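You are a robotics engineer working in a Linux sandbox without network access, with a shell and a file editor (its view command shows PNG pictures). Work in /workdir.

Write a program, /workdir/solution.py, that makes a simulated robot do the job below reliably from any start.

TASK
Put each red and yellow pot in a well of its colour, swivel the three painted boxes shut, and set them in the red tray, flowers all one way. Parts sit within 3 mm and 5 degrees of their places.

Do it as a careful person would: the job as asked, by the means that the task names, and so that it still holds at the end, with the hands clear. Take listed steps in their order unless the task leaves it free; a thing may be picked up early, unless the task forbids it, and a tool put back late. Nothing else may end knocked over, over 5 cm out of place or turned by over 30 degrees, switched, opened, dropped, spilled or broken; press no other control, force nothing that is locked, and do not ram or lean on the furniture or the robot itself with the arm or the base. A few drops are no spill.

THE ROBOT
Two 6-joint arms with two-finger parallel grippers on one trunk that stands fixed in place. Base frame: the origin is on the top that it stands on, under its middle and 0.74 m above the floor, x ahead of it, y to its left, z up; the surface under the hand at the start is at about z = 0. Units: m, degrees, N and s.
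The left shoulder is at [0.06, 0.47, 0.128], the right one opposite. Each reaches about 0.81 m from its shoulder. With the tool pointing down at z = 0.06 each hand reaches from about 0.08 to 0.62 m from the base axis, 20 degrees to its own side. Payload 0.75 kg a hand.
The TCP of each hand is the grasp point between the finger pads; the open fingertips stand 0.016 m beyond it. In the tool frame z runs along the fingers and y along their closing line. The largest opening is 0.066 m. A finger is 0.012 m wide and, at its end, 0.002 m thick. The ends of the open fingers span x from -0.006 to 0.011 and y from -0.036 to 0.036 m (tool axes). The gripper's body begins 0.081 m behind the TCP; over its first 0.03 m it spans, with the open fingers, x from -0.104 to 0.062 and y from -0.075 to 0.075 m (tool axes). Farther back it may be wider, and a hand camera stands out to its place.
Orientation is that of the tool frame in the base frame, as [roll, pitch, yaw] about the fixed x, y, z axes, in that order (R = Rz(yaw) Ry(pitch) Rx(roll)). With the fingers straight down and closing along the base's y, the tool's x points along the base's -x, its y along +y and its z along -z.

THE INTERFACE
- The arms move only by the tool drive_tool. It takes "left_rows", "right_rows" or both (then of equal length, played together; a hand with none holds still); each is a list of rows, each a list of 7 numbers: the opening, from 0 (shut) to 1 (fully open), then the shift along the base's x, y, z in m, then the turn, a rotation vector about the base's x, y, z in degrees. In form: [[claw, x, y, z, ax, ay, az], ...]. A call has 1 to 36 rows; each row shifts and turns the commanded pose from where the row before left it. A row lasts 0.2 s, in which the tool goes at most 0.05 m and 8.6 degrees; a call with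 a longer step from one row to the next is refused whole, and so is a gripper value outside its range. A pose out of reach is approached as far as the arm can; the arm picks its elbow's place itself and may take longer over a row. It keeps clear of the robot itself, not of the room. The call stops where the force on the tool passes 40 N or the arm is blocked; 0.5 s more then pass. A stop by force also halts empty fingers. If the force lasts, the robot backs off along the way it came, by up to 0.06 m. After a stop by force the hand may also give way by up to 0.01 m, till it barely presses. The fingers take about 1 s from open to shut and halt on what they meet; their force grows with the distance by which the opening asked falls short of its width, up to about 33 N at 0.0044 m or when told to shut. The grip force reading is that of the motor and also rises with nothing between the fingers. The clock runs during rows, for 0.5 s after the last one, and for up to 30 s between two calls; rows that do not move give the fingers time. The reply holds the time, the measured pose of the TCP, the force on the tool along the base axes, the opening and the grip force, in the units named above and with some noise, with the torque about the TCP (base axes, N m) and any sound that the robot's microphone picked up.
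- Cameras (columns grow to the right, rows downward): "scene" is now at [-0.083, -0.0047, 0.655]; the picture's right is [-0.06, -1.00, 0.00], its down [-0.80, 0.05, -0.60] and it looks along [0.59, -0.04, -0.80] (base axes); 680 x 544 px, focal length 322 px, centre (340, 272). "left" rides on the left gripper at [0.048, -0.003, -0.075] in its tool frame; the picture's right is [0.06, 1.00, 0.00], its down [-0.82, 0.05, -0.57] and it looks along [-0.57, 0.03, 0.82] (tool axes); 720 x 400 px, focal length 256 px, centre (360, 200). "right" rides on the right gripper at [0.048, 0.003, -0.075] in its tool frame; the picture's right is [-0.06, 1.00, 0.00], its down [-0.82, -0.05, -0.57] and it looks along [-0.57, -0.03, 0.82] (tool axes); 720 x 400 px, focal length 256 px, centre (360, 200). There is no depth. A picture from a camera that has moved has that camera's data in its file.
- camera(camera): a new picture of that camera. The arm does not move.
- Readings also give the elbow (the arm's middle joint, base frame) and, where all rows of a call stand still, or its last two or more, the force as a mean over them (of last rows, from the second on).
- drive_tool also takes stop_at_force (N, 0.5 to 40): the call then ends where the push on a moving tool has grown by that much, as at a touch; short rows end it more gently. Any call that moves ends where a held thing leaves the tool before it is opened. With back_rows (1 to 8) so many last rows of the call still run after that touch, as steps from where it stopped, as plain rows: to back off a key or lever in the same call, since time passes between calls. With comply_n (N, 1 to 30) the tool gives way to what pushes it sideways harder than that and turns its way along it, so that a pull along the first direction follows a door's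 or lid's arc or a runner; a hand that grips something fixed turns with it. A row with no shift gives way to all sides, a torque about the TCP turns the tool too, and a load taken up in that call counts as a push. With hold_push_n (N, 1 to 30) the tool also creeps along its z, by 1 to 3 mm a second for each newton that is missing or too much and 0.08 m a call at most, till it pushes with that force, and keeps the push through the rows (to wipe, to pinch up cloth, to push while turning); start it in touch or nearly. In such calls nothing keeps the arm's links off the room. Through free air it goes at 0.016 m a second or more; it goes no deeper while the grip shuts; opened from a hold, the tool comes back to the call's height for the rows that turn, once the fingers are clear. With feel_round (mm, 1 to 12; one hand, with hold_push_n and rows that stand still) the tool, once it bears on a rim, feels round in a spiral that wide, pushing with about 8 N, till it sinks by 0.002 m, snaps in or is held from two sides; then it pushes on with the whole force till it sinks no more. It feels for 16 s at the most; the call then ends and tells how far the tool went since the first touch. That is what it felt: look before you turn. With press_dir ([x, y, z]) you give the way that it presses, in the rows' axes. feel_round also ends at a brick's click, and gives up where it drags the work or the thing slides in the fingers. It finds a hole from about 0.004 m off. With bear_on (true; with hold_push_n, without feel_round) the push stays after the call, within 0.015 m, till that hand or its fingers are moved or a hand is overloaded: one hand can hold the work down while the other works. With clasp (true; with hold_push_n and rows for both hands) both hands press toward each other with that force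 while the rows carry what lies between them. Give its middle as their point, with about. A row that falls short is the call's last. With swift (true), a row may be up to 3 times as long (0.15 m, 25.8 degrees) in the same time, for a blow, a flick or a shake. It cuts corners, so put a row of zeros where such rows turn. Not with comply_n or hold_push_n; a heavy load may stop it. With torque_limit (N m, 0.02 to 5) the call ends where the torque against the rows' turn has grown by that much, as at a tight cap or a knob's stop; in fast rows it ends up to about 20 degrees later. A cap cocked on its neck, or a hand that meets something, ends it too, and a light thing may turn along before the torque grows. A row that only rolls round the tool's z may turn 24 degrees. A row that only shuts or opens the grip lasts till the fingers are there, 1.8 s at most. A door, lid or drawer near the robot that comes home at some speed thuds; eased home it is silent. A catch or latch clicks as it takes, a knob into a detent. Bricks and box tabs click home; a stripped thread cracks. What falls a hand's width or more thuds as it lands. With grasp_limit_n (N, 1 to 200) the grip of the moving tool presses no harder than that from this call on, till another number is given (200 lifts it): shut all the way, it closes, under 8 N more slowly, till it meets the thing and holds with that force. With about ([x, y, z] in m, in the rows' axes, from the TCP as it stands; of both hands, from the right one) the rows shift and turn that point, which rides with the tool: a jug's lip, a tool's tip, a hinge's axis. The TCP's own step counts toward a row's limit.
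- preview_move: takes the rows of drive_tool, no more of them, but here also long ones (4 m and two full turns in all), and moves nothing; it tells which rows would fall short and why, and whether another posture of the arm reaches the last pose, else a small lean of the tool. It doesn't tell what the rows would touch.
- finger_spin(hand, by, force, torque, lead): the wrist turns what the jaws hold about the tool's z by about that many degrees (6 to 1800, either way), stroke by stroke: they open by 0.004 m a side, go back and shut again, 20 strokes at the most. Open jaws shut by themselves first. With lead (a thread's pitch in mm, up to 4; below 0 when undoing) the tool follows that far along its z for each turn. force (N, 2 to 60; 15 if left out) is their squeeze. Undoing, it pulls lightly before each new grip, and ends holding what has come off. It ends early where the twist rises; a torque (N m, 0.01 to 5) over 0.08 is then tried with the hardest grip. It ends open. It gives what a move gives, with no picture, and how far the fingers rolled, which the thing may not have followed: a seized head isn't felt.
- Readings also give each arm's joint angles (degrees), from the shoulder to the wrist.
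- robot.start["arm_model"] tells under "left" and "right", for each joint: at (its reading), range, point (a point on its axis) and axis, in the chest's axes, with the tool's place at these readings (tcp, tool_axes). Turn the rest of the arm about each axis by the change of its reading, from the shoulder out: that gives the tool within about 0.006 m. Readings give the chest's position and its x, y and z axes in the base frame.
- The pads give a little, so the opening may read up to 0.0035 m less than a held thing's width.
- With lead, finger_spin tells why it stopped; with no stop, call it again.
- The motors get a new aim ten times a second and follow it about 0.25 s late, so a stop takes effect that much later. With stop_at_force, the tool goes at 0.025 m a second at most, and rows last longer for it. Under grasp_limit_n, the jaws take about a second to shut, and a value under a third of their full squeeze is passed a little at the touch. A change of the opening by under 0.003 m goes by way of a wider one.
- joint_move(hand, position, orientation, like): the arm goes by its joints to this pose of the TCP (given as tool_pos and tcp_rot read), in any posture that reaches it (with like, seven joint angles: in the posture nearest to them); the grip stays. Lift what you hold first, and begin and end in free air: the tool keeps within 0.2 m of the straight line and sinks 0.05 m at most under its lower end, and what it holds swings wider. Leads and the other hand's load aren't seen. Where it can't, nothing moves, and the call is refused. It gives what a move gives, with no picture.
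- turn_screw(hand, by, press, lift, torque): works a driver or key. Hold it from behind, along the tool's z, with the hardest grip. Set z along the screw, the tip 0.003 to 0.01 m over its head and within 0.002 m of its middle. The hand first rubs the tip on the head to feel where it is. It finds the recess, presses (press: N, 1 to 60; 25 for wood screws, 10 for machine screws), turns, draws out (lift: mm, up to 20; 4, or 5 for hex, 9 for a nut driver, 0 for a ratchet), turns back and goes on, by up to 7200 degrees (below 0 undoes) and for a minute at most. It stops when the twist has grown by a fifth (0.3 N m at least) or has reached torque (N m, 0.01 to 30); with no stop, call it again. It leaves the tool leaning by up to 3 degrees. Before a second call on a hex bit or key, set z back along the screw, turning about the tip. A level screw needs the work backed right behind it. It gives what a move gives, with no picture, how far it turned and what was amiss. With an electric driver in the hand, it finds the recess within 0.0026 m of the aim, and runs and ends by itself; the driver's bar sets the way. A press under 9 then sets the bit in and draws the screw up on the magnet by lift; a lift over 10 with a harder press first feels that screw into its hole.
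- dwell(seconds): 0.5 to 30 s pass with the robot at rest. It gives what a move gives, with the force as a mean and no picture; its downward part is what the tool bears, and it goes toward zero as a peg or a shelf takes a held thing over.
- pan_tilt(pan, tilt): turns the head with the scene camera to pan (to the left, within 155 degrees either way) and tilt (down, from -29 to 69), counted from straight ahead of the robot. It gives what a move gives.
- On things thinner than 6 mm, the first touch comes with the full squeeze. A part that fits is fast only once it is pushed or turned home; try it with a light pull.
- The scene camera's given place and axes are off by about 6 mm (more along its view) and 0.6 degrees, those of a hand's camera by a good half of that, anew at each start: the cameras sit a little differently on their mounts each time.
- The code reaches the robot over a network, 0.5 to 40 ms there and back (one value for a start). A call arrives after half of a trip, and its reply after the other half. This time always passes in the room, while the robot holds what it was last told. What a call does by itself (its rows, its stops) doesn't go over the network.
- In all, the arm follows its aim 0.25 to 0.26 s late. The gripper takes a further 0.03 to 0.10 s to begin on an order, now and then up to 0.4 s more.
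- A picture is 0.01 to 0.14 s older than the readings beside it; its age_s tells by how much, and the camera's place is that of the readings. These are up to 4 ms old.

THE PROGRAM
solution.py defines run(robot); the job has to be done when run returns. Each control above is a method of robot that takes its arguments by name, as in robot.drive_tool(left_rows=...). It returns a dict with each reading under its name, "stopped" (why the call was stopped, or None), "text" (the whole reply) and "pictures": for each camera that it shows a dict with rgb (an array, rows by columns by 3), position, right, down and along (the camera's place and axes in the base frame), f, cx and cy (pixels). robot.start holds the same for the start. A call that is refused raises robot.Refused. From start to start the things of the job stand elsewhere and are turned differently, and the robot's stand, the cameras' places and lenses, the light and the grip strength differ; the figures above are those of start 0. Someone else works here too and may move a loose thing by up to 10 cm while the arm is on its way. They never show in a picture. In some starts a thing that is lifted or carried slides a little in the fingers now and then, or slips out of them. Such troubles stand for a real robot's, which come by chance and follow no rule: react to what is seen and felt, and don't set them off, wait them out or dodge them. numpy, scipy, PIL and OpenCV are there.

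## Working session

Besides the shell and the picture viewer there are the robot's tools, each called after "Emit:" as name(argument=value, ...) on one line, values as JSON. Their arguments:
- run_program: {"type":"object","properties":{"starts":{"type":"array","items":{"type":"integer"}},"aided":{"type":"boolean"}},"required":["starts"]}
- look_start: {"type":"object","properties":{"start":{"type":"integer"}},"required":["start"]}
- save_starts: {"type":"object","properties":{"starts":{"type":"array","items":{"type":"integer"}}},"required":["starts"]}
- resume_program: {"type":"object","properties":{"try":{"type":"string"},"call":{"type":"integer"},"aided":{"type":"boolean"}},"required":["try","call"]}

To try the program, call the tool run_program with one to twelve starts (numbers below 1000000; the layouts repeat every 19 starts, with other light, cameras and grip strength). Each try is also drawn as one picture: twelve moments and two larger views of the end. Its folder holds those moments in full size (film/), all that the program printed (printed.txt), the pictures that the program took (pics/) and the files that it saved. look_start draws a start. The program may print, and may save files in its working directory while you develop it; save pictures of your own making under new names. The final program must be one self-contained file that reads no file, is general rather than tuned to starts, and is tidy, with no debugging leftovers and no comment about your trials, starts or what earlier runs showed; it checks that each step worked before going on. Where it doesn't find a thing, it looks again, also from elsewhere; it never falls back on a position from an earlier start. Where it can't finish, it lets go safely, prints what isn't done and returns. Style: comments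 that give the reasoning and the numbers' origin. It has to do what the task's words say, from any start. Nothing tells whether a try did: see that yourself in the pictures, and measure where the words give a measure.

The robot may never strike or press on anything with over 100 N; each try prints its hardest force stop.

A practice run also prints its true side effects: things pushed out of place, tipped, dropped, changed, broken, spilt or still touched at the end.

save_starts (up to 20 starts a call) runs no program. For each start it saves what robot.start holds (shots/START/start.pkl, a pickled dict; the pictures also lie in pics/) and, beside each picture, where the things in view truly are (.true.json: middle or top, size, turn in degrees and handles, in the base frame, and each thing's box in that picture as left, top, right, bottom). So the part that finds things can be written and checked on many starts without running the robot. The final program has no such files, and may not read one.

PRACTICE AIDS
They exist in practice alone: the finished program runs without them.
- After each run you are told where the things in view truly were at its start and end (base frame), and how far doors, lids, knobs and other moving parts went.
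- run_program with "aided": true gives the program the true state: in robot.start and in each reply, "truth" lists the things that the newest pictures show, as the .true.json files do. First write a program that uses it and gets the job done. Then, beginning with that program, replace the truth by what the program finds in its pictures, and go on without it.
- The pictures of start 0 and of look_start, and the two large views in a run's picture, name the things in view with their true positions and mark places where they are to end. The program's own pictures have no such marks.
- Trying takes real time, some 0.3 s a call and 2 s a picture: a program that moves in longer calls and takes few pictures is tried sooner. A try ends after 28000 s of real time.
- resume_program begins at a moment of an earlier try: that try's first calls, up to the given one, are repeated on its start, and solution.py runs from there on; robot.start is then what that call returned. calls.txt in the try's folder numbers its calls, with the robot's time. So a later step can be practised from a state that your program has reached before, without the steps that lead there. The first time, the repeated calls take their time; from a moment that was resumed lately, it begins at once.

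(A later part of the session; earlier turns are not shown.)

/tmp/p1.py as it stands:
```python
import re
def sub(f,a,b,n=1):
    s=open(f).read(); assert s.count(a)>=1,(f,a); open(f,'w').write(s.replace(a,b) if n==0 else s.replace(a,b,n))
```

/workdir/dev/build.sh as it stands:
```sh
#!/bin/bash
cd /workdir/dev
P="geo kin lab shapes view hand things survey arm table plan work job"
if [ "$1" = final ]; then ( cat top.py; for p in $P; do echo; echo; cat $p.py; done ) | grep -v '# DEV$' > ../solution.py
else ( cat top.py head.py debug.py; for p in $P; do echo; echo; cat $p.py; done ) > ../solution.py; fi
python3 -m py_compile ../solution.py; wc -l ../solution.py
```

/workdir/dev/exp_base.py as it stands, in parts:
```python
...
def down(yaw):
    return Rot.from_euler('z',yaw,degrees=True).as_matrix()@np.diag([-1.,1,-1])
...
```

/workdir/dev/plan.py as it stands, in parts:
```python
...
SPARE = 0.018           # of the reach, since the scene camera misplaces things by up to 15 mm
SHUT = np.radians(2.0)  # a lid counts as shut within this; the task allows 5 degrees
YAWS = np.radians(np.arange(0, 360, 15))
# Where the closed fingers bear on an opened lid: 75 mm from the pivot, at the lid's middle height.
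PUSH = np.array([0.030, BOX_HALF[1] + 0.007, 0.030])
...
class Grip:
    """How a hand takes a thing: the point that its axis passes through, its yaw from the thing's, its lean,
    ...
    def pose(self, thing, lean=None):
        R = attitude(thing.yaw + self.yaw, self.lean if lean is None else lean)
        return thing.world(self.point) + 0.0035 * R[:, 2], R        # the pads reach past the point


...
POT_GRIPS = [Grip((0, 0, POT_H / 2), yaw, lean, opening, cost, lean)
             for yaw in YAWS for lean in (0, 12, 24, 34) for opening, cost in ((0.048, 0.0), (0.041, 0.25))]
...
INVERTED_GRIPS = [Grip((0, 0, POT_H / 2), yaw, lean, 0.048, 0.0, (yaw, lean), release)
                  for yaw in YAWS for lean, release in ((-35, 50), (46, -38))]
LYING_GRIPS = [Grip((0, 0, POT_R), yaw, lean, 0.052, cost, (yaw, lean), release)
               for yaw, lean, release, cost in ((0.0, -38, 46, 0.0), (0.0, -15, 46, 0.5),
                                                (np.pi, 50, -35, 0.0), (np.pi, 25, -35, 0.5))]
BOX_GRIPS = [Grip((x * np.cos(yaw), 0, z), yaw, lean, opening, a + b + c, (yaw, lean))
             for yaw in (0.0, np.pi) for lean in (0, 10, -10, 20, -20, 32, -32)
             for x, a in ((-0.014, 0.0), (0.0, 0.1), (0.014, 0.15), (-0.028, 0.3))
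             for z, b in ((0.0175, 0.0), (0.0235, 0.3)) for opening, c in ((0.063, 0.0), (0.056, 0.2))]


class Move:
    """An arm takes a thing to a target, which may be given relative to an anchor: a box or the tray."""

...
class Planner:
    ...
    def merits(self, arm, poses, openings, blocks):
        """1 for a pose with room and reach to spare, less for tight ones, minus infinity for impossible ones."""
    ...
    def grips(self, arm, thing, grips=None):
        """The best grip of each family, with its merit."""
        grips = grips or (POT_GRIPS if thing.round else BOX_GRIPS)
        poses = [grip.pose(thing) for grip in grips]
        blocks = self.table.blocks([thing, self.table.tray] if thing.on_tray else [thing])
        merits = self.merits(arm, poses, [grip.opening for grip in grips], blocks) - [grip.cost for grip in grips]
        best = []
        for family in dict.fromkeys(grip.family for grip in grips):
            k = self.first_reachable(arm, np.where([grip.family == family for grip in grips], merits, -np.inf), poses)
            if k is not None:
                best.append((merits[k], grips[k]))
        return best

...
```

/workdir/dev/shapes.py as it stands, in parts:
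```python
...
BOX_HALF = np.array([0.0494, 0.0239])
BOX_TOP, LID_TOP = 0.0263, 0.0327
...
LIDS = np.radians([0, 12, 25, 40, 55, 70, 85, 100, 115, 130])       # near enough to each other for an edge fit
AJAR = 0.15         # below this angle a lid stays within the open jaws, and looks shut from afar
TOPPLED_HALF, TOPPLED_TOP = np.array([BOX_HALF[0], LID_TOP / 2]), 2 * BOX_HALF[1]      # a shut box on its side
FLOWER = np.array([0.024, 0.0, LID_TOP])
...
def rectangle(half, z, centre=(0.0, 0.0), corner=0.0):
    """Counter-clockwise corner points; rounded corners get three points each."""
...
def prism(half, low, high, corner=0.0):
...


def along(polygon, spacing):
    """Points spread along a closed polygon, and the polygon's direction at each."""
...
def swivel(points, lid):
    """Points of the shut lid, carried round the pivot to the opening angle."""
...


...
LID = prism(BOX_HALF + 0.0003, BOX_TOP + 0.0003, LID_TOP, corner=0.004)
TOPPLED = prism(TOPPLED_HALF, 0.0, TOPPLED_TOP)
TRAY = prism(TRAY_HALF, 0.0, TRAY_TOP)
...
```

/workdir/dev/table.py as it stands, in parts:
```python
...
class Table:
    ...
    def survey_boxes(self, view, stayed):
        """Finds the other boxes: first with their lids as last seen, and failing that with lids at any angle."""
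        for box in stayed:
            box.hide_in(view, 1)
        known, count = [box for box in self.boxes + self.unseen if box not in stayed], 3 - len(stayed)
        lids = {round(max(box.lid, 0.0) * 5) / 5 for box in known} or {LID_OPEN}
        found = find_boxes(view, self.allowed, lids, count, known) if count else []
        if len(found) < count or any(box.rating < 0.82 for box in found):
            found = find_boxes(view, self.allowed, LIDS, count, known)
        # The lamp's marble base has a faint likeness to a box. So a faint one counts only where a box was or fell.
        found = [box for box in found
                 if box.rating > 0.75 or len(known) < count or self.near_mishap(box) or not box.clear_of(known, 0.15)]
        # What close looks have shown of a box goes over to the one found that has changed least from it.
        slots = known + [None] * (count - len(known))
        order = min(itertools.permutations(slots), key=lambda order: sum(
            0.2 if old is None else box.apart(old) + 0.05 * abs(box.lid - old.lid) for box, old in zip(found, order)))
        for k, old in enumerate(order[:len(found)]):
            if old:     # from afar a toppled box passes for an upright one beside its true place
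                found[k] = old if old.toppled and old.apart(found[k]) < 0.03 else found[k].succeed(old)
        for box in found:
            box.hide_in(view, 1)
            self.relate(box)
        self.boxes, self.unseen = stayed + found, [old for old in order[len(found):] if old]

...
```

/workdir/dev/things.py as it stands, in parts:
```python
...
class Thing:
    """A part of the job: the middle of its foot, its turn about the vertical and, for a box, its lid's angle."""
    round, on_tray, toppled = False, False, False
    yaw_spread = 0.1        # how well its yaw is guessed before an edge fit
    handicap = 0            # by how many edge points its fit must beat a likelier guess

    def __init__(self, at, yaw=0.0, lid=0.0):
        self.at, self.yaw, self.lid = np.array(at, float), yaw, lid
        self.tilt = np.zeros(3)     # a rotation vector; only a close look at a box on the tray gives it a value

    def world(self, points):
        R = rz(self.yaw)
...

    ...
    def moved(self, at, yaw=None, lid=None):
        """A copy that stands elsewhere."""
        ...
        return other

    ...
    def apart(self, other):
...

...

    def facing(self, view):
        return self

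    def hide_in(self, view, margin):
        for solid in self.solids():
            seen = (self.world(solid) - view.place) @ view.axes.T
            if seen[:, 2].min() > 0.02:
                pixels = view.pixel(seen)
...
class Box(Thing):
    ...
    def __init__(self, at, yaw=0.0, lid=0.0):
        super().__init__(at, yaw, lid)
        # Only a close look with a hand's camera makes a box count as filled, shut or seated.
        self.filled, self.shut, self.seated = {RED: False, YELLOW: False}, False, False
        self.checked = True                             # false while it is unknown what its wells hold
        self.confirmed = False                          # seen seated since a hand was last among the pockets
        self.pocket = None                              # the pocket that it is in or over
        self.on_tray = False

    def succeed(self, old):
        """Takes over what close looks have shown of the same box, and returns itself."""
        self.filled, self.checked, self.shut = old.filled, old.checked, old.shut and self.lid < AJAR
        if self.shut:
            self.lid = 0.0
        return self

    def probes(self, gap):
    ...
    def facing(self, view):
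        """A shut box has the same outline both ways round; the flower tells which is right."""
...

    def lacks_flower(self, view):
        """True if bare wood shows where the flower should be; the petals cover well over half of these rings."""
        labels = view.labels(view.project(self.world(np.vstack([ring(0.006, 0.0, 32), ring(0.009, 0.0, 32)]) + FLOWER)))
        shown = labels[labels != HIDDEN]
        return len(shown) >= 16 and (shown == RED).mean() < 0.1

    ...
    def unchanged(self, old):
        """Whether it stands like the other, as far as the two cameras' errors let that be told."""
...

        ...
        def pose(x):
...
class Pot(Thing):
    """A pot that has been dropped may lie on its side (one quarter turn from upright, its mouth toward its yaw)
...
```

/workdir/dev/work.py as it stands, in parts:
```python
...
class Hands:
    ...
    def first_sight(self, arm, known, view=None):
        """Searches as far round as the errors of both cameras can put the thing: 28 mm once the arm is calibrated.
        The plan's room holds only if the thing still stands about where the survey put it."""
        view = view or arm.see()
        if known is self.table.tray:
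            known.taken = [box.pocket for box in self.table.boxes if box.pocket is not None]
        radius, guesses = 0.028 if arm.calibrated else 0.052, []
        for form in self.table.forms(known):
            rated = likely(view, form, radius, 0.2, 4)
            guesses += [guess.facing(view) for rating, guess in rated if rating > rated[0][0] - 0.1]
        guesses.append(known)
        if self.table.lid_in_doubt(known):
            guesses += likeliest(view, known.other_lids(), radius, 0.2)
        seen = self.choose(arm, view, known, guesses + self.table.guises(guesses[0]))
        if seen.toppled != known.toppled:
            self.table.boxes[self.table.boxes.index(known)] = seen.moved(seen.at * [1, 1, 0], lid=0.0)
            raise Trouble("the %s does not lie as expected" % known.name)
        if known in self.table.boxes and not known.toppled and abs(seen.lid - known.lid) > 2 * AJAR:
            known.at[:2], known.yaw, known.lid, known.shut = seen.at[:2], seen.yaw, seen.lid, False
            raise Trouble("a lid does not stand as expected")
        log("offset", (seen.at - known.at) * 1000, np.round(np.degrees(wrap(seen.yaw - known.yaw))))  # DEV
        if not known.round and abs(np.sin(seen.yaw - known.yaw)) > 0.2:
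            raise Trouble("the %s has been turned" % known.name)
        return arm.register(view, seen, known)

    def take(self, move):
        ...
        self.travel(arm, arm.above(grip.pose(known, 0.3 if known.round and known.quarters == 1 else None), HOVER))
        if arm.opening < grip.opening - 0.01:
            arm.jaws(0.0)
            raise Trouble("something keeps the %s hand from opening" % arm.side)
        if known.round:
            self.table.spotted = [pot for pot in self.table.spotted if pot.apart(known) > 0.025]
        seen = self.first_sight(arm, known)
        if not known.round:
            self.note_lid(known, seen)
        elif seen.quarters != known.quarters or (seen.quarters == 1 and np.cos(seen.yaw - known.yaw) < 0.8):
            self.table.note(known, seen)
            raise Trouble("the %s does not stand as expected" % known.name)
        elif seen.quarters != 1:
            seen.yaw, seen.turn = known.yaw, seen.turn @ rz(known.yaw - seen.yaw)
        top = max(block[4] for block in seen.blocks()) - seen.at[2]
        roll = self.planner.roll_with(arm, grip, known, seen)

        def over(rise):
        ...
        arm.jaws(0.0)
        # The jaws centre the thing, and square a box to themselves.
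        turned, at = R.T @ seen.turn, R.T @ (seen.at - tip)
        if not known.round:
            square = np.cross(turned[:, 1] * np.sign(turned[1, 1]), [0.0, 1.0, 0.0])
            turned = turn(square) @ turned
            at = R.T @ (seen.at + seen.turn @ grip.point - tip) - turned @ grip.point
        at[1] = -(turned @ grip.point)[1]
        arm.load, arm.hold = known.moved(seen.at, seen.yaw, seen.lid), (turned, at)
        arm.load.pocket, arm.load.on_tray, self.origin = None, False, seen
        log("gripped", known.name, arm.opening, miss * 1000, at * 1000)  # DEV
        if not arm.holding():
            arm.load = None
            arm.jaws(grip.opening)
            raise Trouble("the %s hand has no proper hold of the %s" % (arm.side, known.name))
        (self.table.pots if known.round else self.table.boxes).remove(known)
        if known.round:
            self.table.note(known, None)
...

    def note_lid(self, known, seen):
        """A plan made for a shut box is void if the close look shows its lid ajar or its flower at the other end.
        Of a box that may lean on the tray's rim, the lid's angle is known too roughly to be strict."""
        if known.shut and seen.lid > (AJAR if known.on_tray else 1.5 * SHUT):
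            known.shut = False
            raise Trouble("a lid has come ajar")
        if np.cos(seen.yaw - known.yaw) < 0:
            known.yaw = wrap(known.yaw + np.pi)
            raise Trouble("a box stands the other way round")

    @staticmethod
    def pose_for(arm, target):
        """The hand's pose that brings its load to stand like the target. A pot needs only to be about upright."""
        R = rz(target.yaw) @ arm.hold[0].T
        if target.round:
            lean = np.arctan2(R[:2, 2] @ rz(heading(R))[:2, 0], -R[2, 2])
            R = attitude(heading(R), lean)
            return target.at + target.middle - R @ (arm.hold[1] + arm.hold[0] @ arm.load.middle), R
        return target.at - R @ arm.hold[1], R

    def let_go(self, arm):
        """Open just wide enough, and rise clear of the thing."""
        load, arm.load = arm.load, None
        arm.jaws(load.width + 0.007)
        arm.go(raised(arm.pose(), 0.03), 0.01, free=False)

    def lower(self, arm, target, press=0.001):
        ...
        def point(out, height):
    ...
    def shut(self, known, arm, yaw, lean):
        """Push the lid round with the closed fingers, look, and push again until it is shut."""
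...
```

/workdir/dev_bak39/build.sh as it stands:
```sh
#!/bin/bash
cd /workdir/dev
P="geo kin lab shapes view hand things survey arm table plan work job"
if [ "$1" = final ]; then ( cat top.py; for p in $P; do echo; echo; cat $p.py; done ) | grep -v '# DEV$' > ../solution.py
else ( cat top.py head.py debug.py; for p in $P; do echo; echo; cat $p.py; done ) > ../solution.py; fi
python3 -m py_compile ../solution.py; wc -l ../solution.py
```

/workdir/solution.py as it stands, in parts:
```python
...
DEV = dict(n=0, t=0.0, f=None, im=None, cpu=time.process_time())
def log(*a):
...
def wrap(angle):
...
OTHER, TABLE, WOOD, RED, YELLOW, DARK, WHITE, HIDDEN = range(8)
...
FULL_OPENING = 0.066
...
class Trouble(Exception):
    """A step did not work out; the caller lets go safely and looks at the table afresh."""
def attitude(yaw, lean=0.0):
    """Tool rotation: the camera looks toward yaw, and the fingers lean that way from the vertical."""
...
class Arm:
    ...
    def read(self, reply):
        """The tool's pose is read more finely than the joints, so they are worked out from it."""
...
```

```bash
cd /workdir/dev; rm -rf ../dev_bak41; cp -r ../dev ../dev_bak41; python3 - <<'EOF'
exec(open('/tmp/p1.py').read())
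sub('shapes.py', """TOPPLED = prism(""", """LID_EDGE = along(rectangle(BOX_HALF, LID_TOP), 0.002)[0]
TOPPLED = prism(""")
sub('things.py', """    def facing(self, view):
        return self

    def hide_in(""", """    def facing(self, view):
        return self

    def overhang(self, x):
        return 0.0

    def hide_in(""")
sub('things.py', """        self.on_tray = False

    def succeed(self, old):""", """        self.on_tray = False
        self.afar, self.corrected = None, False         # as the scene camera saw it; whether that has been overruled

    def correct(self, seen):
        \"\"\"Let a close look overrule the scene camera, for as long as the box looks the same from afar.\"\"\"
        self.at[:2], self.yaw, self.lid, self.corrected = seen.at[:2], seen.yaw, seen.lid, True
        self.shut = self.shut and seen.lid < 1.5 * SHUT

    def succeed(self, old):""")
sub('things.py', """    def lacks_flower(self, view):""", """    def overhang(self, x):
        \"\"\"How far the lid stands out over the body's side, within a finger's width of this x.\"\"\"
        edge = swivel(LID_EDGE, self.lid)
        return edge[np.abs(edge[:, 0] - x) < 0.012, 1].max(initial=BOX_HALF[1]) - BOX_HALF[1]

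    def lacks_flower(self, view):""")
sub('plan.py', """SHUT = np.radians(2.0)  # a lid counts as shut within this; the task allows 5 degrees
""", "")
sub('shapes.py', """AJAR = 0.15         # below this angle a lid stays within the open jaws, and looks shut from afar
""", """SHUT = np.radians(2.0)      # a lid counts as shut within this; the task allows 5 degrees
AJAR = 0.15                 # below this angle a lid stays within the open jaws, and looks shut from afar
""")
sub('plan.py', """        R = attitude(thing.yaw + self.yaw, self.lean if lean is None else lean)
        return thing.world(self.point) + 0.0035 * R[:, 2], R        # the pads reach past the point
""", """        \"\"\"The pads reach 3.5 mm past the point. They come down round a lid that is ajar, and squeeze it shut.\"\"\"
        R = attitude(thing.yaw + self.yaw, self.lean if lean is None else lean)
        return thing.world(self.point + [0.0, thing.overhang(self.point[0]) / 2, 0.0]) + 0.0035 * R[:, 2], R

    def spare(self, thing):
        \"\"\"The room for each finger on the way down.\"\"\"
        return (self.opening - thing.width - thing.overhang(self.point[0])) / 2
""")
sub('plan.py', """             for z, b in ((0.0175, 0.0), (0.0235, 0.3)) for opening, c in ((0.063, 0.0), (0.056, 0.2))]
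""", """             for z, b in ((0.0175, 0.0), (0.0235, 0.3)) for opening, c in ((0.063, 0.0), (0.056, 0.2))]
# Near the pivot a lid that is ajar stands out least: these grips get round it up to 20 degrees.
AJAR_GRIPS = [Grip((x, 0, 0.0175), yaw, lean, FULL_OPENING, cost, (yaw, lean))
              for yaw in (0.0, np.pi) for lean in (0, 20, -20) for x, cost in ((-0.014, 0.1), (-0.028, 0.3))]
""")
sub('plan.py', """        grips = grips or (POT_GRIPS if thing.round else BOX_GRIPS)
""", """        grips = grips or (POT_GRIPS if thing.round else BOX_GRIPS + AJAR_GRIPS * int(thing.overhang(0.0) > 0.002))
""")
sub('plan.py', """ - [grip.cost for grip in grips]
        best = []
""", """ - [grip.cost for grip in grips]
        merits[[grip.spare(thing) < 0.0025 for grip in grips]] = -np.inf
        best = []
""")
sub('table.py', """        for k, old in enumerate(order[:len(found)]):
            if old:     # from afar a toppled box passes for an upright one beside its true place
                found[k] = old if old.toppled and old.apart(found[k]) < 0.03 else found[k].succeed(old)
""", """        for k, (box, old) in enumerate(zip(found, order)):
            box.afar = box.moved(box.at)
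            if old:     # from afar a toppled box passes for an upright one beside its true place
                overruled = old.apart(box) < 0.03 if old.toppled else old.corrected and box.unchanged(old.afar)
                found[k] = old if overruled else box.succeed(old)
""")
sub('work.py', """        radius, guesses = 0.028 if arm.calibrated else 0.052, []
""", """        radius, guesses, known.corrected = 0.028 if arm.calibrated else 0.052, [], False
""")
sub('work.py', """        if known in self.table.boxes and not known.toppled and abs(seen.lid - known.lid) > 2 * AJAR:
            known.at[:2], known.yaw, known.lid, known.shut = seen.at[:2], seen.yaw, seen.lid, False
            raise Trouble("a lid does not stand as expected")
        log("offset", (seen.at - known.at) * 1000, np.round(np.degrees(wrap(seen.yaw - known.yaw))))  # DEV
        if not known.round and abs(np.sin(seen.yaw - known.yaw)) > 0.2:
            raise Trouble("the %s has been turned" % known.name)
""", """        log("offset", (seen.at - known.at) * 1000, np.round(np.degrees(wrap(seen.yaw - known.yaw))), "lid %.0f" % np.degrees(seen.lid))  # DEV
        if not known.round and (abs(np.sin(seen.yaw - known.yaw)) > 0.2 or abs(seen.lid - known.lid) > 2 * AJAR):
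            if known in self.table.boxes:
                known.correct(seen)
            raise Trouble("the %s is not turned as expected" % known.name)
""")
sub('work.py', """            self.note_lid(known, seen)
""", """            self.check_lid(known, seen, grip)
""")
sub('work.py', """    def note_lid(self, known, seen):
        \"\"\"A plan made for a shut box is void if the close look shows its lid ajar or its flower at the other end.
        Of a box that may lean on the tray's rim, the lid's angle is known too roughly to be strict.\"\"\"
        if known.shut and seen.lid > (AJAR if known.on_tray else 1.5 * SHUT):
            known.shut = False
            raise Trouble("a lid has come ajar")
        if np.cos(seen.yaw - known.yaw) < 0:
            known.yaw = wrap(known.yaw + np.pi)
            raise Trouble("a box stands the other way round")
""", """    @staticmethod
    def check_lid(known, seen, grip):
        \"\"\"The plan is void if the close look shows the lid ajar, in a finger's way, or with its flower at the other
        end. Of a box that may lean on the tray's rim, the lid's angle is known too roughly to be strict.\"\"\"
        ajar = known.shut and seen.lid > (AJAR if known.on_tray else 1.5 * SHUT)
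        if ajar or grip.spare(seen) < 0.0015 or np.cos(seen.yaw - known.yaw) < 0:
            known.correct(seen)
            raise Trouble("a lid does not stand as expected")
""")
sub('work.py', """        arm.load, arm.hold = known.moved(seen.at, seen.yaw, seen.lid), (turned, at)
""", """        lid = 0.0 if seen.overhang(grip.point[0]) else seen.lid
        arm.load, arm.hold = known.moved(seen.at, seen.yaw, lid), (turned, at)
""")
EOF
./build.sh; cat t_state.py; cat > /tmp/t6.py <<'EOF'
import os; os.chdir('/tmp'); exec(open('/workdir/solution.py').read())
for a in (-1,0,1,3,5,8,12,16,20,23,26,40,60,80,90,100,130):
    b=Box([0,0,0],0,np.radians(a)); G=BOX_GRIPS + AJAR_GRIPS * int(b.overhang(0.0) > 0.002)
    print(a,sorted({(round(g.point[0]*1000),round(g.opening*1000)) for g in G if g.spare(b)>=0.0025}))
t=time.time(); [g.pose(b) for g in BOX_GRIPS]; print(time.time()-t)
print(min(g.spare(Pot([0,0,0],RED)) for g in POT_GRIPS+LYING_GRIPS+INVERTED_GRIPS))
EOF
python3 /tmp/t6.py
```

```text
2733 ../solution.py
# restores the table from a run's survey picture: t_state.py RUN n
import sys,json,os; os.chdir('/tmp'); exec(open('/workdir/solution.py').read())
class Rb: pass
def load(run,n):
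    r=pickle.load(open(f'/workdir/runs/{run}/d/{int(n):03d}.pkl','rb')); pic=dict(r['pic'],rgb=cv2.imdecode(r['png'],1)); return r,pic
def restore(run,n):
    s=int(run.split('start')[1])%19
    rb=Rb(); rb.start=pickle.load(open(f'/workdir/shots/{s}/start.pkl','rb')); job=Job(rb); [setattr(a,"calibrated",True) for a in job.arms]; tb=job.table
    r,pic=load(run,n)
    for at,yaw,lid,filled,shut,seated in r['boxes']:
        b=Box(at,yaw,lid); b.filled,b.shut,b.seated=filled,shut,seated; tb.boxes.append(b)
    v=View(pic); tb.allowed=distance_to(find_backdrop(v))>0.012; tb.tray=find_tray(v,tb.allowed)
    for b in tb.boxes: tb.relate(b)
    tb.survey(v); os.makedirs('d',exist_ok=True); DEV['n']=0; dev_survey(v,tb,pic)
    return job
if __name__=='__main__':
    job=restore(*sys.argv[1:3]); t0=time.time(); step=job.next_step(); print(open('log.txt').read(), step and describe(step), time.time()-t0)
-1 [(-28, 56), (-28, 63), (-14, 56), (-14, 63), (0, 56), (0, 63), (14, 56), (14, 63), (28, 56), (28, 63)]
0 [(-28, 56), (-28, 63), (-14, 56), (-14, 63), (0, 56), (0, 63), (14, 56), (14, 63), (28, 56), (28, 63)]
1 [(-28, 56), (-28, 63), (-14, 56), (-14, 63), (0, 56), (0, 63), (14, 56), (14, 63), (28, 56), (28, 63)]
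3 [(-28, 56), (-28, 63), (-28, 66), (-14, 56), (-14, 63), (-14, 66), (0, 56), (0, 63), (14, 63), (28, 63)]
5 [(-28, 56), (-28, 63), (-28, 66), (-14, 63), (-14, 66), (0, 63), (14, 63), (28, 63)]
8 [(-28, 63), (-28, 66), (-14, 63), (-14, 66), (0, 63)]
12 [(-28, 63), (-28, 66), (-14, 63), (-14, 66)]
16 [(-28, 63), (-28, 66)]
20 [(-28, 66)]
23 []
26 []
40 []
60 [(28, 56), (28, 63)]
80 [(0, 56), (0, 63), (14, 56), (14, 63), (28, 56), (28, 63)]
90 [(-28, 56), (-28, 63), (-14, 56), (-14, 63), (0, 56), (0, 63), (14, 56), (14, 63), (28, 56), (28, 63)]
100 [(-28, 56), (-28, 63), (-14, 56), (-14, 63), (0, 56), (0, 63), (14, 56), (14, 63), (28, 56), (28, 63)]
130 [(-28, 56), (-28, 63), (-14, 56), (-14, 63), (0, 56), (0, 63), (14, 56), (14, 63), (28, 56), (28, 63)]
0.007396697998046875
0.004
```

```bash
cd /workdir/dev; python3 - <<'EOF'
exec(open('/tmp/p1.py').read())
sub('things.py', "    round, on_tray, toppled = False, False, False\n", "    round, on_tray, toppled, corrected = False, False, False, False\n")
EOF
./build.sh; echo "SABOTAGE.update({'box': 0.7, 'most': 3, 'from': 0.5, 'shut': True})" >> ../solution.py; python3 t_state.py 041_start4028 74 | cut -c1-300;  python3 t_state.py 041_start4031 72 | cut -c1-300
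```

```text
2733 ../solution.py
    0 SURVEY #1 cpu 3 b(251,172,-147,l0RYS|1.00 0.97) b(468,280,-68,l0RYS|1.00 0.94) b(349,-93,-43,l21RY|0.88 0.85) t(318,-78,-28|0.00 0.00)
 None 0.06705760955810547
    0 SURVEY #1 cpu 3 b(338,390,72,l0RYS|1.00 0.94) b(139,-142,33,l0RYS|1.00 0.93) b(230,117,-15,l4RY|0.85 0.66) t(321,84,11|0.00 0.00)
 carry_aside left box (230,117)->(148,80) merit 1.83 grip x-14 z18 yaw 0 lean 0 open 63 0.36373400688171387
```

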